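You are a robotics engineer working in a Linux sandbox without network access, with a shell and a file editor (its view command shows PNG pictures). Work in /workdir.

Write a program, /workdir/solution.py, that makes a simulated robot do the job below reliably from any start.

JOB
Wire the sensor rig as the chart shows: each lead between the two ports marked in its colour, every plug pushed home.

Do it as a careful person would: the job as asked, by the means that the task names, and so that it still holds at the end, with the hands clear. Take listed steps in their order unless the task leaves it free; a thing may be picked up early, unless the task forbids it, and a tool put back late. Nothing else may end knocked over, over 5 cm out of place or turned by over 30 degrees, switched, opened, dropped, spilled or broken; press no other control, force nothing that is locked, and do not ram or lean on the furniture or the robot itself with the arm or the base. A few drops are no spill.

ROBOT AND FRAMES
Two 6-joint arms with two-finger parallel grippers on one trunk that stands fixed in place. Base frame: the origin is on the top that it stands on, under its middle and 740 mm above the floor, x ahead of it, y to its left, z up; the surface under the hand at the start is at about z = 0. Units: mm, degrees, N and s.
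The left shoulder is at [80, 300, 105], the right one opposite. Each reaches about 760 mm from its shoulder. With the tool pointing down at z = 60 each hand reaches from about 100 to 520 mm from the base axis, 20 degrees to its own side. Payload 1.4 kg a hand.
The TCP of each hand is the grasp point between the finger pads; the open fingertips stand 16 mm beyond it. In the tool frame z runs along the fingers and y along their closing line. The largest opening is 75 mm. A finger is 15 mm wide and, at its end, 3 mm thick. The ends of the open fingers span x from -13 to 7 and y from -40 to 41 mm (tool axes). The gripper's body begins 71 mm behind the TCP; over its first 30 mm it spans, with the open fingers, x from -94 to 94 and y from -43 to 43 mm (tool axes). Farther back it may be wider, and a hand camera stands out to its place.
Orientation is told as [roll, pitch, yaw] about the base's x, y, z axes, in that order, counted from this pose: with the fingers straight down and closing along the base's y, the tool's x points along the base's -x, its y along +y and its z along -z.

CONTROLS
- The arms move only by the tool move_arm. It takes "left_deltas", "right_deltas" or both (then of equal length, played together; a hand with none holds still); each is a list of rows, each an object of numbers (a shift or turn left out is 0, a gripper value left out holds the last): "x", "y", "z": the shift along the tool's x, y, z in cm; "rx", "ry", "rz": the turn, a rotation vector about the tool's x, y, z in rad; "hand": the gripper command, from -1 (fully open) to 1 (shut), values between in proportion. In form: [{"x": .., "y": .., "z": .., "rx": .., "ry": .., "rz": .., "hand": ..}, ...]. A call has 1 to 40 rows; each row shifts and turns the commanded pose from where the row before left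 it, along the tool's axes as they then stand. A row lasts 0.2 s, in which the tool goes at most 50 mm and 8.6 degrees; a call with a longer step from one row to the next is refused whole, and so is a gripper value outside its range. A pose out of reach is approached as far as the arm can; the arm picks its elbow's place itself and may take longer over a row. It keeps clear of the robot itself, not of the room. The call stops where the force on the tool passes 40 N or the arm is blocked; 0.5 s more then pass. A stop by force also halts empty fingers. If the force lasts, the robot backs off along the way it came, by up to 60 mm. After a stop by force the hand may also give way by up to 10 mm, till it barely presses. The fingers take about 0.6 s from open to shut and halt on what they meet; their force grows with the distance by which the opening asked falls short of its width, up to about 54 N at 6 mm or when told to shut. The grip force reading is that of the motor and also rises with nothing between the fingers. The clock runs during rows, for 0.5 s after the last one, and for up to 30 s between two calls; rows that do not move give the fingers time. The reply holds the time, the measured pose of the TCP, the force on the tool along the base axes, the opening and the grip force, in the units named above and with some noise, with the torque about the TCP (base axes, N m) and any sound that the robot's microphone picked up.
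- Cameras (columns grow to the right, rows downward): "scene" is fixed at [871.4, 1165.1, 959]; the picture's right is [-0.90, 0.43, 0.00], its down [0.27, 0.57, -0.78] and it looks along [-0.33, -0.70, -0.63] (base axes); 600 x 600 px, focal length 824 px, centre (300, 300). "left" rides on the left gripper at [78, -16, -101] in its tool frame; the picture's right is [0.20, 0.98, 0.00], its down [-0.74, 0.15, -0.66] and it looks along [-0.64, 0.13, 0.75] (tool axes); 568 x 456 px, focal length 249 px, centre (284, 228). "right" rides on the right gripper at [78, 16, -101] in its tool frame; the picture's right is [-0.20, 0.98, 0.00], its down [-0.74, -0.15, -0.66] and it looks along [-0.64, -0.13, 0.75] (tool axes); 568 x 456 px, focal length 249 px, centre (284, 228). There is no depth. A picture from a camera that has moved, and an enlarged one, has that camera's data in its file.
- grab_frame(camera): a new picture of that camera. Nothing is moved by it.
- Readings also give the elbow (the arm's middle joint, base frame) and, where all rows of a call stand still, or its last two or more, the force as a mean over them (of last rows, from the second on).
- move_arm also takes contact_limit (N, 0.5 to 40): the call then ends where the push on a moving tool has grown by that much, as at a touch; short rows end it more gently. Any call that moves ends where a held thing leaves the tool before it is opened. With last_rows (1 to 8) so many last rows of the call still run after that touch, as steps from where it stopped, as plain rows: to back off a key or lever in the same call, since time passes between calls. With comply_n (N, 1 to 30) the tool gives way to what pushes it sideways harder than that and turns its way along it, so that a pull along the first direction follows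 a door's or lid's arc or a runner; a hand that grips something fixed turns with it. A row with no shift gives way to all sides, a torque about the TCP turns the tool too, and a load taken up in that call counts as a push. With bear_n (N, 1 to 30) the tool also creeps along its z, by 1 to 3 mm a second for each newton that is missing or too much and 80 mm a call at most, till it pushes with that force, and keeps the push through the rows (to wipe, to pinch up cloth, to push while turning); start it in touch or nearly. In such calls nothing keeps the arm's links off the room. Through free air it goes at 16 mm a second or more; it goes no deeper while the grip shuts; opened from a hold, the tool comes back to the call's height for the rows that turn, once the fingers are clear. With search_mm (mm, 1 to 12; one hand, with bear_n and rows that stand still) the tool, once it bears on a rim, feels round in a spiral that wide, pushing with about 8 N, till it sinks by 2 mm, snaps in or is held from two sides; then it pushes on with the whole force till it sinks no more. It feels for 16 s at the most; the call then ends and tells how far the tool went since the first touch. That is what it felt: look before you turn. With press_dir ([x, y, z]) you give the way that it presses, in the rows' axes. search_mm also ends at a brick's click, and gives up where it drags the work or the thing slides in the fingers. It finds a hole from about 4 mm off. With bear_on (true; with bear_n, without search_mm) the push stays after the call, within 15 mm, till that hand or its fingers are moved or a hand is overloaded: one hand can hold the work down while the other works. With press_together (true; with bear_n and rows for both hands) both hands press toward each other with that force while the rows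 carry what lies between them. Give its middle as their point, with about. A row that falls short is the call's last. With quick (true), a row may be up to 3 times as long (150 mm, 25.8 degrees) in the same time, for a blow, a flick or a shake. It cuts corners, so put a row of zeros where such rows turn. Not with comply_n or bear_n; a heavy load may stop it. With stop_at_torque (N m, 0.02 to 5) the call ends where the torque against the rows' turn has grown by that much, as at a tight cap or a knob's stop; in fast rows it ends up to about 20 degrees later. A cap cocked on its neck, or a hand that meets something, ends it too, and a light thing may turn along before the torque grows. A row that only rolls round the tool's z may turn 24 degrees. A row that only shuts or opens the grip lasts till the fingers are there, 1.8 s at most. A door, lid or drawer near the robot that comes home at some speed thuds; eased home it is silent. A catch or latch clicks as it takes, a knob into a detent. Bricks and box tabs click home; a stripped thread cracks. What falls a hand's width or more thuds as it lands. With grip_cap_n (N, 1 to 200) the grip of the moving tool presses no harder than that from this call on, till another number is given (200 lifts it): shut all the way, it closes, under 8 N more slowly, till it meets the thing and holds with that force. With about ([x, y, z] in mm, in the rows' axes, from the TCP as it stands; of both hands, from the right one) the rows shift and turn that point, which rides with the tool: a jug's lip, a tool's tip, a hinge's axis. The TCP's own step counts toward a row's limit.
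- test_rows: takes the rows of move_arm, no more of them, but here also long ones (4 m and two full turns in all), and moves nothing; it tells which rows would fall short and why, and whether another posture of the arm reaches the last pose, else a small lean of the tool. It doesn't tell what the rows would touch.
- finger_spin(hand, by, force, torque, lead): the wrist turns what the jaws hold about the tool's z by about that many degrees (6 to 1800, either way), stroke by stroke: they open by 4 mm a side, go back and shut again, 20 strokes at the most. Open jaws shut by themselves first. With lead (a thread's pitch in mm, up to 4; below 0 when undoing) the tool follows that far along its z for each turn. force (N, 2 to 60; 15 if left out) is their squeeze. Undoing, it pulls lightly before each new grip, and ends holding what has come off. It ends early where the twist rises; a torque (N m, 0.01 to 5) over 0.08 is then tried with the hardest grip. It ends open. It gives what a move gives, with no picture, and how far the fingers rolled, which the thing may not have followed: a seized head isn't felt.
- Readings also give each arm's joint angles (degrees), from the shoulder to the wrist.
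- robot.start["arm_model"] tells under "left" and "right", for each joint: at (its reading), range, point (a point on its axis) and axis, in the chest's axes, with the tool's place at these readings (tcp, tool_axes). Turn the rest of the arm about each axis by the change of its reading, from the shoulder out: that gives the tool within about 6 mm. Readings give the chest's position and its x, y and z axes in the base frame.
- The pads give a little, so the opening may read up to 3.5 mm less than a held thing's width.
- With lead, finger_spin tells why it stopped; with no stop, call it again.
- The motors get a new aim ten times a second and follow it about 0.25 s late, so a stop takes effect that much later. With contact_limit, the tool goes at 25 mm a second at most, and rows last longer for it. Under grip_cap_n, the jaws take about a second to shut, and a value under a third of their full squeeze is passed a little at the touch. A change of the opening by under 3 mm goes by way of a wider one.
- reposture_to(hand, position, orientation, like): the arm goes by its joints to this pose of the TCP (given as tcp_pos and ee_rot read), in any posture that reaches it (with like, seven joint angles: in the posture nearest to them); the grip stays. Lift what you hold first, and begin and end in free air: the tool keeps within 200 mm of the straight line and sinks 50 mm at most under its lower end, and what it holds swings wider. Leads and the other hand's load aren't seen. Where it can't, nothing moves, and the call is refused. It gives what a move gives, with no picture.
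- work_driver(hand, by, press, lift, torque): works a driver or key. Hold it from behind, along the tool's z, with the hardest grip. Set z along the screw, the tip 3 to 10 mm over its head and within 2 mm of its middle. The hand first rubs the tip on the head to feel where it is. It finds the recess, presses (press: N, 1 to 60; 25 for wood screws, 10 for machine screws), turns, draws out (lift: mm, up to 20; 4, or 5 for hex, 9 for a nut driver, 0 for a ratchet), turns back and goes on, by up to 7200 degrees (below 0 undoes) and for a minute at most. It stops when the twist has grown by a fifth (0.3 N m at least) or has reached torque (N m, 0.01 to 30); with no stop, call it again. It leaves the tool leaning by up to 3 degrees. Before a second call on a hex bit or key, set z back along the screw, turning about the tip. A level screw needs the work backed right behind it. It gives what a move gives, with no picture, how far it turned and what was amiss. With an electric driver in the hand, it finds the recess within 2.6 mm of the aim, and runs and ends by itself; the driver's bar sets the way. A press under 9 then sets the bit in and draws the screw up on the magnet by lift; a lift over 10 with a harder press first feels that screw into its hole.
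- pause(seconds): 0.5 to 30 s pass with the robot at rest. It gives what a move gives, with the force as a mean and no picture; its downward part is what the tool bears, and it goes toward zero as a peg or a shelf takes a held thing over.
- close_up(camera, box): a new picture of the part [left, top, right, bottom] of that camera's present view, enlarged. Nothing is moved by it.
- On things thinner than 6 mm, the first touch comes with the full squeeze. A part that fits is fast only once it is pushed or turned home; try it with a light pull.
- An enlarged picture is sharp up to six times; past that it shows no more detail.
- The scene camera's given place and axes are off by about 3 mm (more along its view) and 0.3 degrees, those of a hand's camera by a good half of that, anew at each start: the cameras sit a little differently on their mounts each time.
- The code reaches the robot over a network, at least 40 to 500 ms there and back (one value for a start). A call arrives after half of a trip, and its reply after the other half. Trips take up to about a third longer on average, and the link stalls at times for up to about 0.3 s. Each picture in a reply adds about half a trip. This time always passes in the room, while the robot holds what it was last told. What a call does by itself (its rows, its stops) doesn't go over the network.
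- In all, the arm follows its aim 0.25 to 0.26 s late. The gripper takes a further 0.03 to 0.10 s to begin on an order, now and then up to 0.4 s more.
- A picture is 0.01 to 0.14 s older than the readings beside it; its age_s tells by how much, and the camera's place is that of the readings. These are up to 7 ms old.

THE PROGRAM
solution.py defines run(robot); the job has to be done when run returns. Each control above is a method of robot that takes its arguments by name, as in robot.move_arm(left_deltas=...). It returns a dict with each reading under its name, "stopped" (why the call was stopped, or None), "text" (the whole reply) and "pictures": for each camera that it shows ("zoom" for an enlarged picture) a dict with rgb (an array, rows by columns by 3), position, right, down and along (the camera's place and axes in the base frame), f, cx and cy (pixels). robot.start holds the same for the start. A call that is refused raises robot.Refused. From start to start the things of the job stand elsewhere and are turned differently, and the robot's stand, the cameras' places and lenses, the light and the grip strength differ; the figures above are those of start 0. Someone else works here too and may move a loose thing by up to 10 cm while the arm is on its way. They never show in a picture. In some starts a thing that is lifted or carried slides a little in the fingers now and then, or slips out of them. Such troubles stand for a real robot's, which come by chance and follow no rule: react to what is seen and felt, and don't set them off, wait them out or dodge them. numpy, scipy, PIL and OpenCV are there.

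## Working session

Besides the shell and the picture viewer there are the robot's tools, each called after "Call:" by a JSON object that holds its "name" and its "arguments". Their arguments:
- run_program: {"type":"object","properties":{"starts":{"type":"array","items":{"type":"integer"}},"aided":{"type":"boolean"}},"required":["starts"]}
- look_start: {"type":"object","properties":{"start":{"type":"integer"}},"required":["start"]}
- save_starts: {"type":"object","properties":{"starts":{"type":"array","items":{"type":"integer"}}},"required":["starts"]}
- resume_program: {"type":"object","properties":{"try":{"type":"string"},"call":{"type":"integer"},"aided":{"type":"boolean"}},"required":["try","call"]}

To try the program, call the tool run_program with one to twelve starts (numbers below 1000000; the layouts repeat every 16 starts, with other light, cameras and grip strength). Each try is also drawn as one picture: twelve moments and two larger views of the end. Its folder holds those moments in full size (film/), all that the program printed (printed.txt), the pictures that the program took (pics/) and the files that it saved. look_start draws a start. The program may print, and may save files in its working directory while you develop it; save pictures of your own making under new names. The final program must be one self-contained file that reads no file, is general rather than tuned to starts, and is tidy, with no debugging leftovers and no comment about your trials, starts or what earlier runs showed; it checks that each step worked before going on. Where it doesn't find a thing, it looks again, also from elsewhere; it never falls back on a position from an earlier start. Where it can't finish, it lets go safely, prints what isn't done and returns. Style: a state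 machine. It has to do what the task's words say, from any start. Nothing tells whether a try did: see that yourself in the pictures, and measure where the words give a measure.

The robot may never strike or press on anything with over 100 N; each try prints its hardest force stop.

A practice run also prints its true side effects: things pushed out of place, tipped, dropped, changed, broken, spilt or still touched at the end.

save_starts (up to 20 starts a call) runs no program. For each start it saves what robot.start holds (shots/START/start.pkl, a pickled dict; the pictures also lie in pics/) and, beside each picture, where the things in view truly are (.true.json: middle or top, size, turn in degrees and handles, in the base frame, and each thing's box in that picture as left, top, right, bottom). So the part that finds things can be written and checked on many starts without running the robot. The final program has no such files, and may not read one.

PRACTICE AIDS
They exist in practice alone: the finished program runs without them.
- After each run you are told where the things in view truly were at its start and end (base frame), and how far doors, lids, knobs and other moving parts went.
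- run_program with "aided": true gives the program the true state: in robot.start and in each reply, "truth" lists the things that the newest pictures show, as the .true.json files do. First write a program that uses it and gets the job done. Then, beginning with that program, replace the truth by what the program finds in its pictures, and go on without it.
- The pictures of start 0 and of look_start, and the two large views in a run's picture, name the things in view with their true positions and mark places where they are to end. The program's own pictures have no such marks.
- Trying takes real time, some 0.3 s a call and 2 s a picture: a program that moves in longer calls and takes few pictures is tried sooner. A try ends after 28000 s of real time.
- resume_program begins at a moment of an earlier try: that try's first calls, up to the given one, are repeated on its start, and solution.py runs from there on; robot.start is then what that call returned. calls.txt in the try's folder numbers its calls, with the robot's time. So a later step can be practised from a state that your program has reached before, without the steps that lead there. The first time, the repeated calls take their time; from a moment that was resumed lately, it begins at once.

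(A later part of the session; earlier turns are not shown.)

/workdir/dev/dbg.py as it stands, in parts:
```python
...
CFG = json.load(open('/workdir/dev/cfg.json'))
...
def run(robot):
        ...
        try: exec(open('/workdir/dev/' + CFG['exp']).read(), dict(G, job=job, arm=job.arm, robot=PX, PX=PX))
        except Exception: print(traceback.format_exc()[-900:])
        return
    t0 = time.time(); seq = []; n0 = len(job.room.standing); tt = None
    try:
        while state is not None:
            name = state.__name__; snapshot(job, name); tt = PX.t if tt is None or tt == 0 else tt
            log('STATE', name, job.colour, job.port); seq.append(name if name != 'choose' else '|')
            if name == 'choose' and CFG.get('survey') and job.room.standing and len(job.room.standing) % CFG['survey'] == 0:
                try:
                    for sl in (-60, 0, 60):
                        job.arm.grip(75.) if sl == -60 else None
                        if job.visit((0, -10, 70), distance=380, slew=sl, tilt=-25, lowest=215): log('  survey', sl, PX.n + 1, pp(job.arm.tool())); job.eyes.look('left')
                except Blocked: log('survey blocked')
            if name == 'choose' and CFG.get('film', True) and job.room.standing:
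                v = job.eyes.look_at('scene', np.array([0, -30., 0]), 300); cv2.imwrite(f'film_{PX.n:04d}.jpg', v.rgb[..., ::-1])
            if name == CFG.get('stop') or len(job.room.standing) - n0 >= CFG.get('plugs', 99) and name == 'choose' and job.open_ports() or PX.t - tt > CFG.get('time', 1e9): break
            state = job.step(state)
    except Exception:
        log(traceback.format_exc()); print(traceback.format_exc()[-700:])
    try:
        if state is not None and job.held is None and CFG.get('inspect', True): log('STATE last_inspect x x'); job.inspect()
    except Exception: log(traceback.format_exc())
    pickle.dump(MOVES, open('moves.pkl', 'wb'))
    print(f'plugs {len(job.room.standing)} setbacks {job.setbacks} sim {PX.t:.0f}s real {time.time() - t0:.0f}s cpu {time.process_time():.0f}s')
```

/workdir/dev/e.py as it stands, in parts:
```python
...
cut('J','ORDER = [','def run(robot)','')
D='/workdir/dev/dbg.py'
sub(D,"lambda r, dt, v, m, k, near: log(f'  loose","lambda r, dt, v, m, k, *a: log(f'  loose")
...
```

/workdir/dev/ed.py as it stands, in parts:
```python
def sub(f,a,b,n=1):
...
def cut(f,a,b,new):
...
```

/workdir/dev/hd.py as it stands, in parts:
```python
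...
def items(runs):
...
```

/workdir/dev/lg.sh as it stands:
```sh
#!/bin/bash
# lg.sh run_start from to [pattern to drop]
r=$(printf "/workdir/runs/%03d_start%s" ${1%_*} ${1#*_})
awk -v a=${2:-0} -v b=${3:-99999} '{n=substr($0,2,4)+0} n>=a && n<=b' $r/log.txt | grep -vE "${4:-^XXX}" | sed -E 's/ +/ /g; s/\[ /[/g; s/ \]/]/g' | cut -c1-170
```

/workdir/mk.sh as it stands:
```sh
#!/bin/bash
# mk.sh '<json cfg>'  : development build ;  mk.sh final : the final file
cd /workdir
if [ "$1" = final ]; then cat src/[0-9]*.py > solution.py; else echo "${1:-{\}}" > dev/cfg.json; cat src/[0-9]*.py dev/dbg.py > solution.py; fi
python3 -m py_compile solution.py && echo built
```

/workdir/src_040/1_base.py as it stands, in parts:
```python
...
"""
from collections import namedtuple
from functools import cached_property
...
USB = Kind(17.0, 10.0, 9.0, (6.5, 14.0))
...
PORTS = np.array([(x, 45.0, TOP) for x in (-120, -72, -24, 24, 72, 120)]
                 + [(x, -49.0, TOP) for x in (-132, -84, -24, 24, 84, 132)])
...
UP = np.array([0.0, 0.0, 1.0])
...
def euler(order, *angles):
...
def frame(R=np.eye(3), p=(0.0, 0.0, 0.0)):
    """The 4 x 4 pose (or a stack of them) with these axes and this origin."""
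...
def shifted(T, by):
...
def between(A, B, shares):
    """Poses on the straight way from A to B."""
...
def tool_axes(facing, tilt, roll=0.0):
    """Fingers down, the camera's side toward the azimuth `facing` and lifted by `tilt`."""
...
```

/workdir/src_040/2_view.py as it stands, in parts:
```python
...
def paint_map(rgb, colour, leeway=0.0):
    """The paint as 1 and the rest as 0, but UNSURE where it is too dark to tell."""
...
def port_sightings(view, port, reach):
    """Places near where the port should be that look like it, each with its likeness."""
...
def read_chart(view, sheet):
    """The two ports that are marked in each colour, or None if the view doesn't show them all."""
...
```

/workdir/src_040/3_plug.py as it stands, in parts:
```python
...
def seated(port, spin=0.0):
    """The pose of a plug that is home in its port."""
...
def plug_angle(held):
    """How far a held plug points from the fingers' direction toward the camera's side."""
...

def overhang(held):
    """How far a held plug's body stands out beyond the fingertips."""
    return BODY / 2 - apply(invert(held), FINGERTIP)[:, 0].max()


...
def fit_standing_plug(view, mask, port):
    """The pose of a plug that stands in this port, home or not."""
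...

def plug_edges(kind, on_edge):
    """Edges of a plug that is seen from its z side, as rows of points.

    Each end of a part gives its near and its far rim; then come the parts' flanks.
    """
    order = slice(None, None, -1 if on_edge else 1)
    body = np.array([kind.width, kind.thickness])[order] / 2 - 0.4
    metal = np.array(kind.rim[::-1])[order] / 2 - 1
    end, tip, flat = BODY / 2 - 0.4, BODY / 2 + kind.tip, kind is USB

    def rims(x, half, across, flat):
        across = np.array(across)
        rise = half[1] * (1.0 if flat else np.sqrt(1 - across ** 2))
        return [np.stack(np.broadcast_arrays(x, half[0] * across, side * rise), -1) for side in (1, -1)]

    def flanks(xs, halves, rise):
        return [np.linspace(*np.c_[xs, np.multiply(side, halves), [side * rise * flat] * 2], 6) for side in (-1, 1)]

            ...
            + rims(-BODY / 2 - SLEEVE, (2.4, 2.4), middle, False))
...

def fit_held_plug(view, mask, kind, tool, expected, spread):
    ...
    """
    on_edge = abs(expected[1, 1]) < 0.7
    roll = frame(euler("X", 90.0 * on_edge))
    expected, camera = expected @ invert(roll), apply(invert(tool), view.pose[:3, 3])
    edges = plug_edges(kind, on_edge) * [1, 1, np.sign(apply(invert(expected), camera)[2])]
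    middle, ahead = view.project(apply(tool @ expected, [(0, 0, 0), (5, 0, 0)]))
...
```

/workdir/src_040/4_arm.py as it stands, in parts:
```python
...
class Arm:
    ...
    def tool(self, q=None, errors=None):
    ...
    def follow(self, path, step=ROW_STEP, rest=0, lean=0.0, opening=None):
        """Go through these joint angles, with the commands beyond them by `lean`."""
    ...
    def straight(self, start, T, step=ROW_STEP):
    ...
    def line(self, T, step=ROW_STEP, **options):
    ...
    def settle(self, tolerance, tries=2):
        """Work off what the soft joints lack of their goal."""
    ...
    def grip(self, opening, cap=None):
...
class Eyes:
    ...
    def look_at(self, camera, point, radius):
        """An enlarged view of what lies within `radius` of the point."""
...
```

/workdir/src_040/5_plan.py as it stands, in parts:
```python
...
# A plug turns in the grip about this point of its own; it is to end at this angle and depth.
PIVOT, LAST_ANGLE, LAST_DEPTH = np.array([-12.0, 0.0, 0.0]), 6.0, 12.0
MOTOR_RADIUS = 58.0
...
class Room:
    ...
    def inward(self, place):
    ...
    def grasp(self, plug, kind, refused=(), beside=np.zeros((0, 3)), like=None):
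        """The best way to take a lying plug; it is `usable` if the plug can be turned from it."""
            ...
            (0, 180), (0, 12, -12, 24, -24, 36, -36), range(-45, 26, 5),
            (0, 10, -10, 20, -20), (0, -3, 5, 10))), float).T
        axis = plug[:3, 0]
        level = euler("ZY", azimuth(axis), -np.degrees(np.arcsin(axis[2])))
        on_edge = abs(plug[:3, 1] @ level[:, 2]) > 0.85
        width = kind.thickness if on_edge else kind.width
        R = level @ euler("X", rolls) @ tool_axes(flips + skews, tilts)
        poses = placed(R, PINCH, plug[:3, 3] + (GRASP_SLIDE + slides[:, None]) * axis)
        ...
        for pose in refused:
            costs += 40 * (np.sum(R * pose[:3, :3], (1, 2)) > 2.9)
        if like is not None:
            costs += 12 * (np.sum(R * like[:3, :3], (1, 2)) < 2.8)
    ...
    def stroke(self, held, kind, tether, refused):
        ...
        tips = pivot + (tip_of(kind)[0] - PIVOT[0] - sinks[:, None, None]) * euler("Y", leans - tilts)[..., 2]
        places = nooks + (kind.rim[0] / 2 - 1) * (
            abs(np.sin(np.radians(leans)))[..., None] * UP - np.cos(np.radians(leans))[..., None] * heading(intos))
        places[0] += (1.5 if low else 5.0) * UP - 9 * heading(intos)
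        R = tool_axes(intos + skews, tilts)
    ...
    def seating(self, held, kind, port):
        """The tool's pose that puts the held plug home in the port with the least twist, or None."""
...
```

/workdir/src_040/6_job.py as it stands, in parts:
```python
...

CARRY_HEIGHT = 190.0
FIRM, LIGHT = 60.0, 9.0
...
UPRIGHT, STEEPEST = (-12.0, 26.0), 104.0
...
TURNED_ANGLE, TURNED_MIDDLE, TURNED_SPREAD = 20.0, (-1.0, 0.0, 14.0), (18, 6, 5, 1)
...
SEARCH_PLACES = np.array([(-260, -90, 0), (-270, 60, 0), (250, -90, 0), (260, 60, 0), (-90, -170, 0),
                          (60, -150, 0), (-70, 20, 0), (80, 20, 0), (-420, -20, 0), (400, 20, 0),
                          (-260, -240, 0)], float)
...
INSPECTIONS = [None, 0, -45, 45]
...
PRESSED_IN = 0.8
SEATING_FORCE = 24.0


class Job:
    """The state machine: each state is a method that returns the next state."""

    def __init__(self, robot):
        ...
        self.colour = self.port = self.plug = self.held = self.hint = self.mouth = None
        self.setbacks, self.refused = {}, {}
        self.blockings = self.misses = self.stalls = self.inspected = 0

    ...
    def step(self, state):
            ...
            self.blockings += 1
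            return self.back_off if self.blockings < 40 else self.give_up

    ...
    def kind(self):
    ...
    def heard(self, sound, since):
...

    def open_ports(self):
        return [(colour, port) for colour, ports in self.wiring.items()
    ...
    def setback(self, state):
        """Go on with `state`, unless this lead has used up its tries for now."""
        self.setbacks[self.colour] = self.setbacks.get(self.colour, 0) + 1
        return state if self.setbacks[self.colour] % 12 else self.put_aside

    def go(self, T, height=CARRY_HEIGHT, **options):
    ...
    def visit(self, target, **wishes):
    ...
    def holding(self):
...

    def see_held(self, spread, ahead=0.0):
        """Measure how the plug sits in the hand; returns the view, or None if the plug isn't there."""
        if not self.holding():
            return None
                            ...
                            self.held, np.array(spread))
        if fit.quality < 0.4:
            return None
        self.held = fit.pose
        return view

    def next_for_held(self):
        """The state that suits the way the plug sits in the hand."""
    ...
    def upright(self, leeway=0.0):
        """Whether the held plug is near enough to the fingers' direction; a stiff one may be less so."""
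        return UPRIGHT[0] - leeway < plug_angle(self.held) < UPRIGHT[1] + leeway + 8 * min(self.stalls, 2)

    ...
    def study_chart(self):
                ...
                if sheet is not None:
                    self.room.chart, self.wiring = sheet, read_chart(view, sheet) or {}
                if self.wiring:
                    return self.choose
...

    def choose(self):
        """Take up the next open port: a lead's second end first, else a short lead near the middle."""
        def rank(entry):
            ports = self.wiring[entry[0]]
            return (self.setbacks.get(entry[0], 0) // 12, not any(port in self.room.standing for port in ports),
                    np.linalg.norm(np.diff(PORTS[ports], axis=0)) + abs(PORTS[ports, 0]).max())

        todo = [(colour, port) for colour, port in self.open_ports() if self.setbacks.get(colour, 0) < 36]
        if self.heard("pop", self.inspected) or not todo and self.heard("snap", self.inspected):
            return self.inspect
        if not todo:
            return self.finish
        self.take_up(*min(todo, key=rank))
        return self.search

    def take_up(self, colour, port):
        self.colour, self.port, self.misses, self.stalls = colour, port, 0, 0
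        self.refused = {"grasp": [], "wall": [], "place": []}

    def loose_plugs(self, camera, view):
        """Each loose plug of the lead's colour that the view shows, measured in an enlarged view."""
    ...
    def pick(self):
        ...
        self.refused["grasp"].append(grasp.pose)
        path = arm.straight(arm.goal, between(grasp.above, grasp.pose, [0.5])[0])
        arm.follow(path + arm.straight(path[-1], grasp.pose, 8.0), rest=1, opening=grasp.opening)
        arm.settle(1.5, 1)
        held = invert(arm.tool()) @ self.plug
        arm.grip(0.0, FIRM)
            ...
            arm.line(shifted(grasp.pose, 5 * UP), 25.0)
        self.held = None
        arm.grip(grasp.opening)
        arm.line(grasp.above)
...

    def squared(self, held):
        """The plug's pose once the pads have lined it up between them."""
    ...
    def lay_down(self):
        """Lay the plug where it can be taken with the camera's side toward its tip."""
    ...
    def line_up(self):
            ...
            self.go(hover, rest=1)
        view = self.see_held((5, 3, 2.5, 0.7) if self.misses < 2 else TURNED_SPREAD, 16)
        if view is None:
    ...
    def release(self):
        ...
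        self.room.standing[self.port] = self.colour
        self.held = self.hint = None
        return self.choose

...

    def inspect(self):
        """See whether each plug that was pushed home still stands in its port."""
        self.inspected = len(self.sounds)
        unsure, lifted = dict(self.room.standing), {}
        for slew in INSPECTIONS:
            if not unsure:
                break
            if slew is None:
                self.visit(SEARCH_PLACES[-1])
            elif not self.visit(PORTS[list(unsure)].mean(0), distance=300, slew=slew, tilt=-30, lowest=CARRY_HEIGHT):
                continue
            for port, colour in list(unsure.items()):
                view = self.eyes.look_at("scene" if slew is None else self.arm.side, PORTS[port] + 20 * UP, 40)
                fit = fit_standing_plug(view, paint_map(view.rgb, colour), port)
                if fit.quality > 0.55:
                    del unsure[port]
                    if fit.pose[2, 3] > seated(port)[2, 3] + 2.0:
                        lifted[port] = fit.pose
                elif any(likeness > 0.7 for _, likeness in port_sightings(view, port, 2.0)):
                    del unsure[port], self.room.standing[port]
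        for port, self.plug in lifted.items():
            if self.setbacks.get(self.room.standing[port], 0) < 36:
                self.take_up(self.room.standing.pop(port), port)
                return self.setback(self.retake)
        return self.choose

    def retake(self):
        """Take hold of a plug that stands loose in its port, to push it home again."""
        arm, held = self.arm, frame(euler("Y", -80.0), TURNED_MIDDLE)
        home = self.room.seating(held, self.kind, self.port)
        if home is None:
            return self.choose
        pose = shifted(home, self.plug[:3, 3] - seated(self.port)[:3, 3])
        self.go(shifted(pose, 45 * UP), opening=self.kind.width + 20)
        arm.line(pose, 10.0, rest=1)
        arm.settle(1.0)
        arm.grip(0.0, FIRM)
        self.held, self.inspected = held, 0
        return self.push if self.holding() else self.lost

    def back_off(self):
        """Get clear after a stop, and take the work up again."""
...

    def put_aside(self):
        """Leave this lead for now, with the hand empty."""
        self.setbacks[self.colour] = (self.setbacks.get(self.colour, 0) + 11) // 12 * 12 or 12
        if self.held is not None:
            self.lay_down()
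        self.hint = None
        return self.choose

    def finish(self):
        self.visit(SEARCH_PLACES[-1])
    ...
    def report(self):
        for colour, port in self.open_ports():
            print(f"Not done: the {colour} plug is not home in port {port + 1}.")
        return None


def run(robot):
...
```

```bash
cd /workdir/dev && cat > e1.py <<'EOF'
from ed import *
# ---- planning
sub('R', "(0, 10, -10, 20, -20), (0, -3, 5, 10))), float).T", "(0, 10, -10, 20, -20), (0, -3, 5, 10, 17))), float).T")
sub('R', """            costs += 40 * (np.sum(R * pose[:3, :3], (1, 2)) > 2.9)
""", """            costs += 25 * (np.sum(R * pose[:3, :3], (1, 2)) > 2.9)
            costs += 15 * (np.linalg.norm(poses[:, :3, 3] - pose[:3, 3], axis=-1) < 8)
""")
sub('R', "np.array([-12.0, 0.0, 0.0]), 6.0, 12.0", "np.array([-12.0, 0.0, 0.0]), 8.0, 12.0")
sub('R', "places = nooks + (kind.rim[0] / 2 - 1) * (", "places = nooks + (kind.rim[on_edge(held)] / 2 - 1) * (")
sub('R', "places[0] += (1.5 if low else 5.0) * UP", "places[0] += (-1.0 if low else 5.0) * UP")
sub('R', """        on_edge = abs(plug[:3, 1] @ level[:, 2]) > 0.85
        width = kind.thickness if on_edge else kind.width
""", """        width = kind.thickness if abs(plug[:3, 1] @ level[:, 2]) > 0.85 else kind.width
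""")
sub('P', '''def overhang(held):''', '''def on_edge(held):
    """Whether a held plug is gripped across its thickness."""
    return bool(abs(held[1, 1]) < 0.7)


def overhang(held):''')
sub('P', """    on_edge = abs(expected[1, 1]) < 0.7
    roll = frame(euler("X", 90.0 * on_edge))
""", """    narrow = on_edge(expected)
    roll = frame(euler("X", 90.0 * narrow))
""")
sub('P', "edges = plug_edges(kind, on_edge) *", "edges = plug_edges(kind, narrow) *")
sub('P', "def plug_edges(kind, on_edge):", "def plug_edges(kind, narrow):")
sub('P', "-1 if on_edge else 1)", "-1 if narrow else 1)")
sub('P', "Edges of a plug that is seen from its z side, as rows of points.", "Edges of a plug that is seen from its broad or its `narrow` side, as rows of points.")
# ---- job
sub('J', "CARRY_HEIGHT = 190.0", "CARRY_HEIGHT, HOIST_HEIGHT = 190.0, 450.0")
sub('J', "self.setbacks, self.refused = {}, {}", "self.setbacks, self.retakes, self.refused = Counter(), Counter(), {}")
sub('B', "from collections import namedtuple", "from collections import Counter, namedtuple")
sub('J', '''    def open_ports(self):''', '''    def popped(self):
        """How many of the plugs that are taken to be home have been heard to come loose."""
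        words = " ".join(self.sounds)
        return len(self.room.standing) - words.count("snap") + words.count("pop")

    def open_ports(self):''')
sub('J', "self.setbacks[self.colour] = self.setbacks.get(self.colour, 0) + 1", "self.setbacks[self.colour] += 1")
sub('J', '''    def see_held(self, spread, ahead=0.0):
        """Measure how the plug sits in the hand; returns the view, or None if the plug isn't there."""
''', '''    def see_held(self, spread, ahead=0.0, known=False):
        """Measure how the plug sits in the hand; returns the view, or None if the plug isn't there.

        A plug whose pose is `known` may be hidden by cables; its pose is then left as it is.
        """
''')
sub('J', """        if fit.quality < 0.4:
            return None
        self.held = fit.pose
        return view
""", """        if fit.quality < 0.4:
            return view if known else None
        self.held = fit.pose
        return view
""")
sub('J', "return UPRIGHT[0] - leeway < plug_angle(self.held) < UPRIGHT[1] + leeway + 8 * min(self.stalls, 2)",
  "most = UPRIGHT[1] + 6 * min((self.kind is USB) + self.stalls, 2)\n        return UPRIGHT[0] - leeway < plug_angle(self.held) < most + leeway")
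sub('J', "(self.setbacks.get(entry[0], 0) // 12,", "(self.setbacks[entry[0]] // 12,")
sub('J', "if self.setbacks.get(colour, 0) < 36]\n        if self.heard(\"pop\", self.inspected) or", "if self.setbacks[colour] < 48]\n        if self.popped() > 0 and self.heard(\"pop\", self.inspected) or")
sub('J', """        path = arm.straight(arm.goal, between(grasp.above, grasp.pose, [0.5])[0])
        arm.follow(path + arm.straight(path[-1], grasp.pose, 8.0), rest=1, opening=grasp.opening)
        arm.settle(1.5, 1)
        held =""", """        self.descend(grasp)
        held =""")
sub('J', '''    def squared(self, held):''', '''    def descend(self, grasp):
        """Lower the open fingers round the plug; one that lands on a neighbour wedges or drags it aside."""
        arm = self.arm
        for last in (False, False, True):
            path = arm.straight(arm.goal, between(grasp.above, grasp.pose, [0.5])[0])
            arm.follow(path + arm.straight(path[-1], grasp.pose, 8.0), rest=1, opening=grasp.opening)
            arm.settle(1.5, 1)
            if last or (arm.tool() - grasp.pose)[2, 3] < 6.0:
                return
            arm.line(shifted(grasp.pose, -8 * UP), 8.0)
            if (arm.tool() - grasp.pose)[2, 3] < 5.0:
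                return
            arm.grip(grasp.opening + 28)
            arm.line(grasp.above)

    def squared(self, held):''')
sub('J', "else TURNED_SPREAD, 16)", "else TURNED_SPREAD, 16, self.misses < 2)")
cut('J', "    def inspect(self):", "    def back_off(self):", '''    def inspect(self):
        """See whether each plug that was pushed home still stands in its port."""
        self.inspected, standing, lifts = len(self.sounds), self.room.standing, {}
        for slew in INSPECTIONS:
            unsure = [port for port in standing if port not in lifts]
            if not unsure:
                break
            if slew is None:
                self.visit(SEARCH_PLACES[-1])
            elif not self.visit(PORTS[unsure].mean(0), distance=300, slew=slew, tilt=-30, lowest=CARRY_HEIGHT):
                continue
            for port in unsure:
                view = self.eyes.look_at("scene" if slew is None else self.arm.side, PORTS[port] + 20 * UP, 40)
                fit = fit_standing_plug(view, paint_map(view.rgb, standing[port]), port)
                if fit.quality > 0.55:
                    lifts[port] = max(fit.pose[2, 3] - seated(port)[2, 3], 0.0)
                elif any(likeness > 0.7 for _, likeness in port_sightings(view, port, 2.0)):
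                    del standing[port]
        suspects = [port for port in standing if self.retakes[port] < 2]
        if self.popped() <= 0 or not suspects:
            return self.choose
        port = max(suspects, key=lambda port: lifts.get(port, 2.5) - 10 * self.retakes[port])
        self.take_up(standing[port], port)
        self.plug = shifted(seated(port), lifts.get(port, 0.0) * UP)
        return self.retake

    def take_standing(self):
        """Close the fingers on the plug that stands in the port; False if the hand can't get to it."""
        arm = self.arm
        self.retakes[self.port] += 1
        for angle in (10.0, 25.0):
            held = frame(euler("Y", angle - 90), TURNED_MIDDLE)
            home = self.room.seating(held, self.kind, self.port)
            if home is not None:
                pose = shifted(home, self.plug[:3, 3] - seated(self.port)[:3, 3])
                self.go(shifted(pose, 45 * UP), opening=self.kind.width + 20)
                arm.line(pose, 10.0, rest=1)
                arm.settle(1.0)
                arm.grip(0.0, FIRM)
                self.held = held
                del self.room.standing[self.port]
                return True
        return False

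    def retake(self):
        """Take hold of a plug that may stand loose in its port, to push it home again."""
        if not self.take_standing():
            return self.inspect
        return self.push if self.holding() else self.lost

    def hoist(self):
        """Pull the lead's first end out again, lift the lead by it and let its other end down on free table."""
        arm, room = self.arm, self.room
        self.take_up(self.colour, next(port for port in self.wiring[self.colour] if port in room.standing))
        self.plug = seated(self.port)
        if not self.take_standing():
            return self.choose
        if not self.holding():
            return self.lost
        arm.line(shifted(arm.tool(), (self.kind.tip + 30) * UP), 15.0)
        free = room.lay_down(self.held, self.kind, PORTS[self.port], [], self.eyes.free_table)
        stops = [] if free is None else [(free[:3, 3] * [1, 1, 0], height) for height in (HOIST_HEIGHT, 300.0)]
        for place, height in [(PORTS[self.port] * [1, 1, 0], HOIST_HEIGHT)] + stops:
            self.go(frame(tool_axes(room.inward(place), -70.0), place + height * UP), step=30.0, rest=3)
        return self.lost if self.see_held(TURNED_SPREAD) is None else self.next_for_held()

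''')
cut('J', "    def put_aside(self):", "    def finish(self):", '''    def put_aside(self):
        """Let go of the plug, and lay the lead out anew if one end is home; else leave it for now."""
        if self.held is not None:
            self.lay_down()
        self.setbacks[self.colour] = (self.setbacks[self.colour] + 10) // 12 * 12 or 12
        self.hint = None
        return self.choose if self.tether is None or self.setbacks[self.colour] >= 48 else self.hoist

''')
sub('J', """            print(f"Not done: the {colour} plug is not home in port {port + 1}.")
""", """            print(f"Not done: the {colour} plug is not home in port {port + 1}.")
        if self.popped() > 0:
            print("Not done: a plug was heard to come loose and was not found.")
""")
EOF
python3 e1.py; cat ed.py; grep -n "setbacks" ../src/6_job.py
```

```text
def sub(f,a,b,n=1):
    f={'B':'1_base','V':'2_view','P':'3_plug','A':'4_arm','R':'5_plan','J':'6_job'}.get(f,f); f=f if '/' in f else f'/workdir/src/{f}.py'
    s=open(f).read(); assert s.count(a)>=1,(f,a); open(f,'w').write(s.replace(a,b) if n==0 else s.replace(a,b,n))
def cut(f,a,b,new):
    f={'B':'1_base','V':'2_view','P':'3_plug','A':'4_arm','R':'5_plan','J':'6_job'}.get(f,f); f=f if '/' in f else f'/workdir/src/{f}.py'
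    s=open(f).read(); i=s.index(a); k=s.index(b,i) if b else len(s); open(f,'w').write(s[:i]+new+s[k:])
37:        self.setbacks, self.retakes, self.refused = Counter(), Counter(), {}
78:        self.setbacks[self.colour] += 1
79:        return state if self.setbacks[self.colour] % 12 else self.put_aside
216:            return (self.setbacks[entry[0]] // 12, not any(port in self.room.standing for port in ports),
219:        todo = [(colour, port) for colour, port in self.open_ports() if self.setbacks[colour] < 48]
560:        self.setbacks[self.colour] = (self.setbacks[self.colour] + 10) // 12 * 12 or 12
562:        return self.choose if self.tether is None or self.setbacks[self.colour] >= 48 else self.hoist
```

```bash
cd /workdir/dev && cat > e2.py <<'EOF'
from ed import *
sub('J', "self.setbacks, self.retakes, self.refused = Counter(), Counter(), {}", "self.rounds, self.retakes, self.refused = Counter(), Counter(), {}")
sub('J', "self.blockings = self.misses =", "self.blockings = self.setbacks = self.misses =")
sub('J', '''        """Go on with `state`, unless this lead has used up its tries for now."""
        self.setbacks[self.colour] += 1
        return state if self.setbacks[self.colour] % 12 else self.put_aside
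''', '''        """Go on with `state`, unless this plug has used up its tries for now."""
        self.setbacks += 1
        return state if self.setbacks < MOST_SETBACKS else self.put_aside
''')
sub('J', "SEATING_FORCE = 24.0\n", """SEATING_FORCE = 24.0
# How often a plug may go wrong before it is put aside, a lead be taken up, and the arm be stopped.
MOST_SETBACKS, MOST_ROUNDS, MOST_BLOCKINGS = 12, 8, 60
""")
sub('J', "self.blockings < 40", "self.blockings < MOST_BLOCKINGS")
cut('J', "    def choose(self):", "    def loose_plugs(self", '''    def choose(self):
        """Take up the next open port, once it is clear which ones are open."""
        todo = [(colour, port) for colour, port in self.open_ports() if self.rounds[colour] < MOST_ROUNDS]
        if self.popped() > 0 and self.heard("pop", self.inspected) or not todo and self.heard("snap", self.inspected):
            return self.inspect
        if not todo:
            return self.finish
        self.take_up(*todo[0])
        self.rounds[self.colour] += 1
        return self.search

    def take_up(self, colour, port):
        self.colour, self.port, self.hint = colour, port, None
        self.setbacks = self.misses = self.stalls = 0
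        self.refused = {"grasp": [], "wall": [], "place": []}

''')
sub('J', """                    self.room.chart, self.wiring = sheet, read_chart(view, sheet) or {}
""", """                    self.room.chart, self.wiring = sheet, in_order(read_chart(view, sheet) or {})
""")
sub('J', '''class Job:
''', '''def in_order(wiring):
    """The leads in the order of work: short ones near the middle first, so that long ones lie on top."""
    def span(lead):
        ends = PORTS[lead[1]]
        return np.linalg.norm(ends[1] - ends[0]) + abs(ends[:, 0]).max()

    return dict(sorted(wiring.items(), key=span))


class Job:
''')
cut('J', "    def put_aside(self):", "    def finish(self):", '''    def put_aside(self):
        """Let go of the plug; lay the lead out anew if one end is home, else leave it for later."""
        if self.held is not None:
            self.lay_down()
        if self.tether is not None and self.rounds[self.colour] < MOST_ROUNDS:
            return self.hoist
        self.wiring[self.colour] = self.wiring.pop(self.colour)
        return self.choose

''')
sub('J', "        self.held = self.hint = None\n        return self.choose", "        self.held = None\n        return self.choose")
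sub('J', "        self.plug = seated(self.port)\n", "        self.plug = seated(self.port)\n        self.rounds[self.colour] += 1\n")
sub('/workdir/dev/dbg.py', "setbacks {job.setbacks}", "popped {job.popped()} rounds {sum(job.rounds.values())}")
sub('/workdir/dev/dbg.py', "            if name == 'choose' and CFG.get('survey')", """            if name == 'choose' and CFG.get('only'): job.wiring = {c: job.wiring[c] for c in CFG['only']}
            if name == 'search' and job.tether is not None and job.colour in CFG.get('hoist', []): CFG['hoist'].remove(job.colour); state = job.hoist; continue
            if name == 'choose' and CFG.get('survey')""")
EOF
python3 e2.py; cd ..; ./mk.sh '{"film":true,"time":520,"inspect":false,"by":{"0":{"only":["purple"],"shots":14},"5":{"only":["purple"],"shots":14},"7":{"only":["purple"],"shots":14},"2":{"only":["purple"],"shots":14},"8":{"only":["red","yellow"],"hoist":["red","yellow"]},"1":{"only":["green","orange"],"hoist":["green"]},"4":{"only":["blue","purple"],"hoist":["blue","purple"]},"9":{"only":["orange","purple"]}}}'
```

```text
built
```

Call:
{"name": "run_program", "arguments": {"starts": [0,5,7,2,8,1,4,9], "aided": true}}

```text
start 0: the program ran to its end; ended at 244 s after 138 calls; force stops 0; side effects: none; picture: runs/042_start0/film.png
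truly, at the start (base frame, mm): blue lead middle [433.0, 585.0, 3.0]; blue plug middle [380.0, 481.0, 5.0], turned -18.0 degrees; blue plug middle [418.0, 469.0, 5.0], turned -18.0 degrees; yellow lead middle [617.0, 454.0, 3.0]; yellow plug middle [531.0, 371.0, 6.0], turned -37.0 degrees; yellow plug middle [563.0, 347.0, 6.0], turned -37.0 degrees; red lead middle [678.0, 392.0, 3.0]; red plug middle [584.0, 321.0, 6.0], turned -43.0 degrees; red plug middle [613.0, 294.0, 6.0], turned -43.0 degrees; green lead middle [10.0, 70.0, 3.0]; green plug middle [90.0, 171.0, 7.0], turned -47.0 degrees; green plug middle [117.0, 141.0, 7.0], turned -47.0 degrees; purple lead middle [98.0, -18.0, 3.0]; purple plug middle [206.0, 29.0, 5.0], turned -76.0 degrees; purple plug middle [215.0, -10.0, 5.0], turned -76.0 degrees; orange lead middle [145.0, -150.0, 3.0]
truly, at the end (base frame, mm): blue lead middle [433.0, 585.0, 3.0]; blue plug middle [380.0, 481.0, 5.0], turned -18.0 degrees; blue plug middle [418.0, 469.0, 5.0], turned -18.0 degrees; yellow lead middle [617.0, 454.0, 3.0]; yellow plug middle [531.0, 371.0, 6.0], turned -37.0 degrees; yellow plug middle [563.0, 347.0, 6.0], turned -37.0 degrees; red lead middle [678.0, 392.0, 3.0]; red plug middle [584.0, 321.0, 6.0], turned -43.0 degrees; red plug middle [613.0, 294.0, 6.0], turned -43.0 degrees; purple lead middle [386.0, 219.0, 106.0]; purple plug middle [489.0, 247.0, 56.0], turned -46.0 degrees; purple plug middle [279.0, 168.0, 56.0], turned -44.0 degrees; orange lead middle [145.0, -150.0, 3.0]; orange plug middle [233.0, -70.0, 6.0], turned -57.0 degrees; orange plug middle [255.0, -103.0, 6.0], turned -57.0 degrees
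plugs 2 popped 0 rounds 2 sim 244s real 413s cpu 29s

start 5: the program ran to its end; ended at 216 s after 130 calls; force stops 0; side effects: none; picture: runs/042_start5/film.png
truly, at the start (base frame, mm): blue lead middle [518.0, 460.0, 3.0]; blue plug middle [416.0, 402.0, 5.0], turned -51.0 degrees; blue plug middle [442.0, 371.0, 5.0], turned -51.0 degrees; yellow lead middle [579.0, 368.0, 3.0]; yellow plug middle [473.0, 312.0, 6.0], turned -53.0 degrees; yellow plug middle [497.0, 280.0, 6.0], turned -53.0 degrees; red lead middle [634.0, 315.0, 3.0]; red plug middle [531.0, 257.0, 6.0], turned -51.0 degrees; green lead middle [-22.0, -8.0, 3.0]; green plug middle [33.0, 108.0, 7.0], turned -34.0 degrees; green plug middle [66.0, 85.0, 7.0], turned -34.0 degrees; purple lead middle [85.0, -138.0, 3.0]; purple plug middle [181.0, -70.0, 5.0], turned -64.0 degrees; purple plug middle [198.0, -106.0, 5.0], turned -64.0 degrees; orange lead middle [165.0, -280.0, 3.0]; orange plug middle [220.0, -173.0, 6.0], turned -37.0 degrees
truly, at the end (base frame, mm): blue lead middle [518.0, 460.0, 3.0]; blue plug middle [416.0, 402.0, 5.0], turned -51.0 degrees; blue plug middle [442.0, 371.0, 5.0], turned -51.0 degrees; yellow lead middle [579.0, 368.0, 3.0]; yellow plug middle [473.0, 312.0, 6.0], turned -53.0 degrees; yellow plug middle [497.0, 280.0, 6.0], turned -53.0 degrees; red lead middle [634.0, 315.0, 3.0]; red plug middle [531.0, 257.0, 6.0], turned -51.0 degrees; red plug middle [556.0, 226.0, 6.0], turned -51.0 degrees; green lead middle [-22.0, -8.0, 3.0]; green plug middle [33.0, 108.0, 7.0], turned -34.0 degrees; green plug middle [66.0, 85.0, 7.0], turned -34.0 degrees; purple lead middle [339.0, 151.0, 83.0]; purple plug middle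 [419.0, 175.0, 56.0], turned 134.0 degrees; purple plug middle [209.0, 98.0, 56.0], turned -44.0 degrees; orange lead middle [165.0, -280.0, 3.0]
plugs 2 popped 0 rounds 2 sim 216s real 373s cpu 29s

start 7: the program ran to its end; ended at 190 s after 129 calls; force stops 0; side effects: none; picture: runs/042_start7/film.png
truly, at the start (base frame, mm): blue lead middle [491.0, 529.0, 3.0]; blue plug middle [398.0, 458.0, 5.0], turned -43.0 degrees; blue plug middle [427.0, 431.0, 5.0], turned -43.0 degrees; yellow lead middle [649.0, 465.0, 3.0]; yellow plug middle [558.0, 387.0, 6.0], turned -40.0 degrees; yellow plug middle [588.0, 362.0, 6.0], turned -40.0 degrees; red lead middle [713.0, 397.0, 3.0]; red plug middle [615.0, 331.0, 6.0], turned -46.0 degrees; red plug middle [642.0, 302.0, 6.0], turned -46.0 degrees; green lead middle [70.0, -28.0, 3.0]; green plug middle [129.0, 85.0, 7.0], turned -37.0 degrees; green plug middle [162.0, 62.0, 7.0], turned -37.0 degrees; purple lead middle [188.0, -102.0, 3.0]; purple plug middle [248.0, -1.0, 5.0], turned -41.0 degrees; purple plug middle [278.0, -28.0, 5.0], turned -41.0 degrees; orange lead middle [260.0, -204.0, 3.0]
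truly, at the end (base frame, mm): blue lead middle [491.0, 529.0, 3.0]; blue plug middle [398.0, 458.0, 5.0], turned -43.0 degrees; blue plug middle [427.0, 431.0, 5.0], turned -43.0 degrees; yellow lead middle [649.0, 465.0, 3.0]; yellow plug middle [558.0, 387.0, 6.0], turned -40.0 degrees; yellow plug middle [588.0, 362.0, 6.0], turned -40.0 degrees; red lead middle [713.0, 397.0, 3.0]; red plug middle [615.0, 331.0, 6.0], turned -46.0 degrees; red plug middle [642.0, 302.0, 6.0], turned -46.0 degrees; green lead middle [70.0, -28.0, 3.0]; green plug middle [129.0, 85.0, 7.0], turned -37.0 degrees; green plug middle [162.0, 62.0, 7.0], turned -37.0 degrees; purple lead middle [408.0, 221.0, 91.0]; purple plug middle [490.0, 246.0, 56.0], turned 135.0 degrees; purple plug middle [280.0, 169.0, 56.0], turned -45.0 degrees; orange lead middle [260.0, -204.0, 3.0]
plugs 2 popped 0 rounds 2 sim 190s real 359s cpu 29s

start 2: the program ran to its end; ended at 444 s after 230 calls; force stops 0; side effects: none; picture: runs/042_start2/film.png
truly, at the start (base frame, mm): blue lead middle [447.0, 497.0, 3.0]; blue plug middle [351.0, 429.0, 5.0], turned -45.0 degrees; blue plug middle [379.0, 401.0, 5.0], turned -45.0 degrees; yellow lead middle [610.0, 438.0, 3.0]; yellow plug middle [525.0, 354.0, 6.0], turned -36.0 degrees; yellow plug middle [557.0, 330.0, 6.0], turned -36.0 degrees; red lead middle [684.0, 408.0, 3.0]; red plug middle [610.0, 316.0, 6.0], turned -29.0 degrees; red plug middle [644.0, 296.0, 6.0], turned -29.0 degrees; green lead middle [11.0, 127.0, 3.0]; green plug middle [119.0, 195.0, 7.0], turned -67.0 degrees; green plug middle [135.0, 158.0, 7.0], turned -67.0 degrees; purple lead middle [111.0, -49.0, 3.0]; purple plug middle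 [197.0, 32.0, 5.0], turned -56.0 degrees; purple plug middle [219.0, -1.0, 5.0], turned -56.0 degrees; orange lead middle [190.0, -115.0, 3.0]
truly, at the end (base frame, mm): blue lead middle [452.0, 498.0, 3.0]; blue plug middle [371.0, 424.0, 5.0], turned -33.0 degrees; blue plug middle [379.0, 401.0, 5.0], turned -45.0 degrees; yellow lead middle [610.0, 438.0, 3.0]; yellow plug middle [525.0, 354.0, 6.0], turned -36.0 degrees; yellow plug middle [557.0, 330.0, 6.0], turned -36.0 degrees; red lead middle [684.0, 408.0, 3.0]; red plug middle [610.0, 316.0, 6.0], turned -29.0 degrees; red plug middle [644.0, 296.0, 6.0], turned -29.0 degrees; green lead middle [11.0, 127.0, 3.0]; green plug middle [119.0, 195.0, 7.0], turned -67.0 degrees; green plug middle [135.0, 158.0, 7.0], turned -67.0 degrees; purple lead middle [422.0, 179.0, 75.0]; purple plug middle [490.0, 247.0, 56.0], turned 135.0 degrees; purple plug middle [280.0, 169.0, 56.0], turned -45.0 degrees; orange lead middle [190.0, -115.0, 3.0]
plugs 2 popped 0 rounds 2 sim 443s real 758s cpu 46s

start 8: the program ran to its end; ended at 533 s after 313 calls; force stops 0; side effects: yellow lead a is still touched; yellow lead is still touched; picture: runs/042_start8/film.png
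truly, at the start (base frame, mm): blue lead middle [542.0, 431.0, 4.0]; blue plug middle [431.0, 391.0, 5.0], turned -60.0 degrees; blue plug middle [451.0, 357.0, 5.0], turned -59.0 degrees; yellow lead middle [566.0, 382.0, 4.0]; yellow plug middle [473.0, 310.0, 6.0], turned -43.0 degrees; yellow plug middle [498.0, 280.0, 6.0], turned -42.0 degrees; red lead middle [657.0, 275.0, 3.0]; red plug middle [549.0, 229.0, 6.0], turned -57.0 degrees; red plug middle [570.0, 195.0, 6.0], turned -57.0 degrees; green lead middle [-35.0, 55.0, 3.0]; green plug middle [28.0, 166.0, 7.0], turned -39.0 degrees; green plug middle [60.0, 141.0, 7.0], turned -39.0 degrees; purple lead middle [47.0, -132.0, 4.0]; purple plug middle [124.0, -34.0, 5.0], turned -45.0 degrees; purple plug middle [141.0, -76.0, 5.0], turned -42.0 degrees; orange lead middle [54.0, -193.0, 4.0]
truly, at the end (base frame, mm): blue lead middle [430.0, 212.0, 24.0]; blue plug middle [405.0, 331.0, 5.0], turned -161.0 degrees; blue plug middle [390.0, 307.0, 8.0], turned -178.0 degrees; yellow lead middle [436.0, 232.0, 54.0]; yellow plug middle [390.0, 314.0, 56.0], turned 148.0 degrees; yellow plug middle [385.0, 141.0, 53.0], turned -59.0 degrees; red lead middle [335.0, 150.0, 59.0]; red plug middle [285.0, 175.0, 56.0], turned 123.0 degrees; red plug middle [351.0, 108.0, 55.0], turned 69.0 degrees; green lead middle [-35.0, 55.0, 3.0]; green plug middle [28.0, 166.0, 7.0], turned -39.0 degrees; green plug middle [60.0, 141.0, 7.0], turned -39.0 degrees; purple lead middle [47.0, -132.0, 4.0]; purple plug middle [124.0, -34.0, 5.0], turned -45.0 degrees; purple plug middle [141.0, -76.0, 5.0], turned -42.0 degrees; orange lead middle [54.0, -193.0, 4.0]
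plugs 3 popped 0 rounds 10 sim 533s real 1111s cpu 62s

start 1: the program ran to its end; ended at 364 s after 200 calls; force stops 0; side effects: none; picture: runs/042_start1/film.png
truly, at the start (base frame, mm): blue lead middle [522.0, 567.0, 3.0]; blue plug middle [433.0, 490.0, 5.0], turned -39.0 degrees; blue plug middle [464.0, 465.0, 5.0], turned -39.0 degrees; yellow lead middle [633.0, 482.0, 3.0]; yellow plug middle [554.0, 392.0, 6.0], turned -32.0 degrees; yellow plug middle [588.0, 371.0, 6.0], turned -32.0 degrees; red lead middle [680.0, 386.0, 3.0]; red plug middle [590.0, 310.0, 6.0], turned -40.0 degrees; red plug middle [620.0, 284.0, 6.0], turned -40.0 degrees; green lead middle [9.0, -6.0, 3.0]; green plug middle [93.0, 91.0, 7.0], turned -50.0 degrees; green plug middle [119.0, 60.0, 7.0], turned -50.0 degrees; purple lead middle [89.0, -43.0, 3.0]; purple plug middle [186.0, 32.0, 5.0], turned -57.0 degrees; purple plug middle [195.0, -8.0, 5.0], turned -55.0 degrees; orange lead middle [145.0, -126.0, 3.0]
truly, at the end (base frame, mm): blue plug middle [433.0, 490.0, 5.0], turned -39.0 degrees; blue plug middle [464.0, 465.0, 5.0], turned -39.0 degrees; yellow lead middle [633.0, 482.0, 3.0]; yellow plug middle [554.0, 392.0, 6.0], turned -32.0 degrees; yellow plug middle [588.0, 371.0, 6.0], turned -32.0 degrees; red lead middle [680.0, 386.0, 3.0]; red plug middle [590.0, 310.0, 6.0], turned -40.0 degrees; red plug middle [620.0, 284.0, 6.0], turned -40.0 degrees; green lead middle [372.0, 177.0, 55.0]; green plug middle [321.0, 211.0, 45.0], turned -8.0 degrees; green plug middle [353.0, 110.0, 45.0], turned 77.0 degrees; purple lead middle [89.0, -40.0, 3.0]; purple plug middle [186.0, 32.0, 5.0], turned -58.0 degrees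; purple plug middle [198.0, -5.0, 5.0], turned -63.0 degrees; orange lead middle [285.0, 126.0, 67.0]; orange plug middle [244.0, 134.0, 53.0], turned 21.0 degrees
plugs 4 popped 0 rounds 6 sim 364s real 628s cpu 43s

start 4: the program ran to its end; ended at 531 s after 293 calls; force stops 0; side effects: purple lead b is still touched; purple lead is still touched; picture: runs/042_start4/film.png
truly, at the start (base frame, mm): blue lead middle [643.0, 517.0, 4.0]; blue plug middle [534.0, 474.0, 5.0], turned -58.0 degrees; blue plug middle [551.0, 449.0, 5.0], turned -66.0 degrees; yellow lead middle [627.0, 467.0, 4.0]; yellow plug middle [543.0, 390.0, 6.0], turned 126.0 degrees; yellow plug middle [564.0, 365.0, 6.0], turned 149.0 degrees; red lead middle [697.0, 418.0, 3.0]; red plug middle [644.0, 312.0, 6.0], turned -15.0 degrees; red plug middle [683.0, 302.0, 6.0], turned -16.0 degrees; green lead middle [40.0, -16.0, 3.0]; green plug middle [127.0, 78.0, 7.0], turned -52.0 degrees; green plug middle [152.0, 46.0, 7.0], turned -52.0 degrees; purple lead middle [129.0, -79.0, 3.0]; purple plug middle [199.0, 16.0, 5.0], turned -46.0 degrees; purple plug middle [227.0, -13.0, 5.0], turned -46.0 degrees; orange lead middle [240.0, -155.0, 3.0]
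truly, at the end (base frame, mm): blue lead middle [420.0, 196.0, 71.0]; blue plug middle [388.0, 144.0, 56.0], turned 135.0 degrees; blue plug middle [431.0, 321.0, 56.0], turned -47.0 degrees; yellow lead middle [466.0, 395.0, 3.0]; yellow plug middle [535.0, 287.0, 6.0], turned 45.0 degrees; yellow plug middle [580.0, 351.0, 6.0], turned 51.0 degrees; red lead middle [697.0, 418.0, 3.0]; red plug middle [644.0, 312.0, 6.0], turned -15.0 degrees; red plug middle [683.0, 302.0, 6.0], turned -16.0 degrees; green lead middle [42.0, -15.0, 3.0]; green plug middle [127.0, 78.0, 7.0], turned -52.0 degrees; green plug middle [153.0, 51.0, 7.0], turned -51.0 degrees; purple lead middle [117.0, 63.0, 40.0]; purple plug middle [228.0, 19.0, 6.0], turned -123.0 degrees; purple plug middle [187.0, 104.0, 50.0], turned -45.0 degrees; orange lead middle [240.0, -155.0, 3.0]
plugs 2 popped 0 rounds 5 sim 530s real 906s cpu 47s

start 9: the program ran to its end; ended at 364 s after 214 calls; force stops 0; side effects: none; picture: runs/042_start9/film.png
truly, at the start (base frame, mm): blue lead middle [551.0, 544.0, 3.0]; blue plug middle [461.0, 469.0, 5.0], turned -41.0 degrees; blue plug middle [491.0, 443.0, 5.0], turned -41.0 degrees; yellow lead middle [692.0, 438.0, 3.0]; yellow plug middle [575.0, 409.0, 6.0], turned -70.0 degrees; yellow plug middle [592.0, 374.0, 6.0], turned -63.0 degrees; red lead middle [647.0, 333.0, 4.0]; red plug middle [613.0, 218.0, 6.0], turned -10.0 degrees; red plug middle [651.0, 217.0, 6.0], turned -4.0 degrees; green lead middle [85.0, -49.0, 4.0]; green plug middle [108.0, 77.0, 7.0], turned -19.0 degrees; green plug middle [145.0, 63.0, 7.0], turned -20.0 degrees; purple lead middle [114.0, -99.0, 4.0]; purple plug middle [175.0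, 1.0, 5.0], turned -41.0 degrees; purple plug middle [205.0, -25.0, 5.0], turned -41.0 degrees; orange lead middle [198.0, -123.0, 3.0]
truly, at the end (base frame, mm): blue lead middle [551.0, 544.0, 3.0]; blue plug middle [461.0, 469.0, 5.0], turned -41.0 degrees; blue plug middle [491.0, 443.0, 5.0], turned -41.0 degrees; yellow lead middle [692.0, 438.0, 3.0]; yellow plug middle [575.0, 409.0, 6.0], turned -70.0 degrees; yellow plug middle [592.0, 374.0, 6.0], turned -63.0 degrees; red lead middle [647.0, 333.0, 4.0]; red plug middle [613.0, 218.0, 6.0], turned -10.0 degrees; red plug middle [651.0, 217.0, 6.0], turned -4.0 degrees; green lead middle [402.0, 265.0, 40.0]; green plug middle [313.0, 127.0, 13.0], turned 128.0 degrees; green plug middle [299.0, 343.0, 8.0], turned 101.0 degrees; purple lead middle [418.0, 209.0, 76.0]; purple plug middle [490.0, 246.0, 56.0], turned -45.0 degrees; purple plug middle [280.0, 169.0, 58.0], turned -45.0 degrees; orange lead middle [270.0, 56.0, 101.0]
plugs 4 popped 0 rounds 4 sim 364s real 750s cpu 42s
```

```bash
cd /workdir && python3 dev/pp.py 42; for s in 0 5 7 2; do echo "== $s"; dev/sm.sh 42_$s 18 720 -t | head -c 3000; done
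```

```text
start0 p10:63 p0@52:128p2L1 @132:4I1-
start1 g4:57 g4@53:45!1 g9:54 o5:78u2 o11:71p2L1 @188:13I1-
start2 p10:64 p0@53:326s3p6L3t2u3 @224:4I1-
start4 b6:78p2L1 b6@67:43!1 b3@88:329s2p3L1t8u3 p0:38-
start5 p10:58 p0@55:102p2L1 @121:9I1-
start7 p10:50 p0:82p2L1 @118:12I1-
start8 r2:58 r2@54:44!1 r8:75t2 y1:56 y1@163:44!2 @182:4I1- r2@187:122s3p4L1 r8:51 y7:37-
start9 o5:63 o11:57 p10:75B1 p0@136:115s2p3L1t2X1 @206:4I1-
{'prepare': (8, 70), 'find_rig': (8, 20), 'calibrate': (8, 203), 'study_chart': (8, 42), 'choose': (42, 0), 'search': (35, 51), 'pick': (42, 607), 'turn': (35, 875), 'line_up': (38, 158), 'touch': (33, 234), 'push': (32, 286), 'release': (27, 68), 'lay_down': (11, 99), 'inspect': (7, 52), 'finish': (6, 32), 'report': (6, 0), 'hoist': (4, 84), 'pop': (5, 0), 'back_off': (1, 4), 'lost': (1, 0)}
== 0

@18 42s SEARCH purple 0 L20:.95(233,-2,5;148) L21:.95(254,32,5;148) @21PICK L23:.94(256,34,6;149) H28:85>86c8,16[88.8/90] W(153,-66;180,-30) H44:20>20c-7,21[28.9/28] @44LINE_UP H46:20>21c-8,22[0.9/1] @46TOUCH *snap* seek[1.7 2.3 -9.4] 
@53 105s SEARCH purple 0 L55:.52(182,-0,11;-124 e9 r-33) @55PICK L57:.85(191,8,10;65 r-74) @71LAY_DOWN ->(306,44;163) @75PICK L77:.79(302,41,9;41 r89) H82:82>84c2,16[89.6/89] W(153,-66;180,-28) H122:20>30c-9,22[38.1/38] @122LINE_UP H124:q0.67 30>30c-10,22[0.9/1] @124TOUCH *snap* seek[-1.7 0.6 -9.3] 
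 @133INSPECT S10:.92/0.1 S0:.75/-0.2 
 @137FINISH @138REPORT
== 5

@18 40s SEARCH purple 0 L20:.96(234,88,5;161) L21:.96(220,50,5;161) @21PICK L23:.96(234,90,6;161) H28:85>85c8,13[88.8/90] W(149,72;180,-29) H46:20>16c-7,24[24.6/24] @46LINE_UP H48:16>17c-8,25[1.8/1] @48TOUCH *snap* seek[0.3 3. -9.4] 
@56 98s SEARCH purple 0 L60:.77(184,17,9;83 r86) @60PICK L62:.87(184,17,12;79 e-15 r-75) L64:.86(182,17,9;78 r85) @68LAY_DOWN ->(328,-11;144) @72PICK L74:.85(331,-20,9;22 r90) H78:85>85c4,7[90.0/94] W(153,-66;180,-29) H111:20>20c-6,17[28.8/27] @111LINE_UP H113:20>18c-2,14[2.0/1] @113TOUCH *snap* seek[-3. -1.2 -9.6] 
 @122INSPECT S10:.46/-0.7 S0:.38/1.7 S10:.88/-0.2 S0:.68/-0.7 
 @129FINISH @130REPORT
== 7

@18 40s SEARCH purple 0 L20:.96(222,89,5;-176) L21:.97(225,49,5;-176) @21PICK L23:.97(221,90,6;-176) H28:85>87c7,15[90.0/90] W(149,72;180,-31) H44:20>15c-7,26[24.2/24] @44LINE_UP H46:15>14c-7,26[1.4/1] @46TOUCH *snap* seek[0. -1. -9.4] 
@53 90s SEARCH purple 0 L55:.94(182,-3,8;72 r88) @55PICK L57:.55(181,-3,8;66 r88) @61LAY_DOWN ->(308,24;161) @65PICK L67:.94(314,22,9;31 r89) H72:84>85c6,10[88.8/91] W(153,-66;180,-29) H108:20>9c-4,15[18.4/19] @108LINE_UP H110:9>10c-4,14[0.9/1] @110TOUCH *snap* seek[-0.8 -0.8 -8.8] 
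 @119INSPECT S10:.33/0.9 S0:.33/2.1 S10:.50/1.5 S0:.72/-0.2 S10:.92/-0.3 
 @128FINISH @129REPORT
== 2

@18 44s SEARCH purple 0 L20:.87(246,28,5;169) L21:.81(238,-11,5;169) @21PICK L23:.93(247,30,6;168) H28:85>86c8,16[90.1/90] W(153,-66;180,-31) H44:20>19c-8,22[27.5/27] @44LINE_UP H46:19>20c-8,23[1.0/1] @46TOUCH *snap* seek[1.5 1.4 -9.7] 
@54 108s SEARCH purple 0 L56:.61(189,6,13;70) @56PICK L58:.85(185,8,8;70 r89) @72LAY_DOWN ->(326,6;158) @76PICK L78:.65(326,-0,9;29 r89) H83:84>85c10,10[88.7/93] W(153,-66;180,-29) H119:20>24c-9,9[32.7/22] @119LINE_UP H121:24>21c-8,8[2.3/10] @121TOUCH seek[-1.5 8.6 -3.9] @127LINE_UP H129:21>10c-9,18[11.1/8] @129TOUCH seek[-0.4 3.2 -1.5] press[-0.7 0.2 0.6] @137LINE_UP H139:10>-5c2,19[15.0/3] @139LAY_DOWN ->(-96,-228;65) @143PICK L145:.15(-82,-222,8;-108 r90) 
@145 292s SEARCH purple 0 L148:.85(-88,-177,16;137 e-35) @148PICK L150:.88(-87,-176,16;136 e-35) @154LAY_DOWN ->(-152,-204;65) @158PICK L160:.76(-149,-193,6;-144) 
@175 351s SEARCH purple 0 L178:.73(-115,-198,10;-155 e-17) @178PICK L180:.80(-115,-200,12;-157 e-26) H185:80>84c9,15[69.8/71] W(-153,-78;0,-28) H214:20>26c-4,28[28.2/26] @214LINE_UP H216:25>26c-4,28[0.8/2] @216TOUCH *snap* seek[-1.7 0. -9.4] 
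 @225INSPECT S10:.89/1.9 S0:.89/0.6 
 @229FINISH @230REPORT
```

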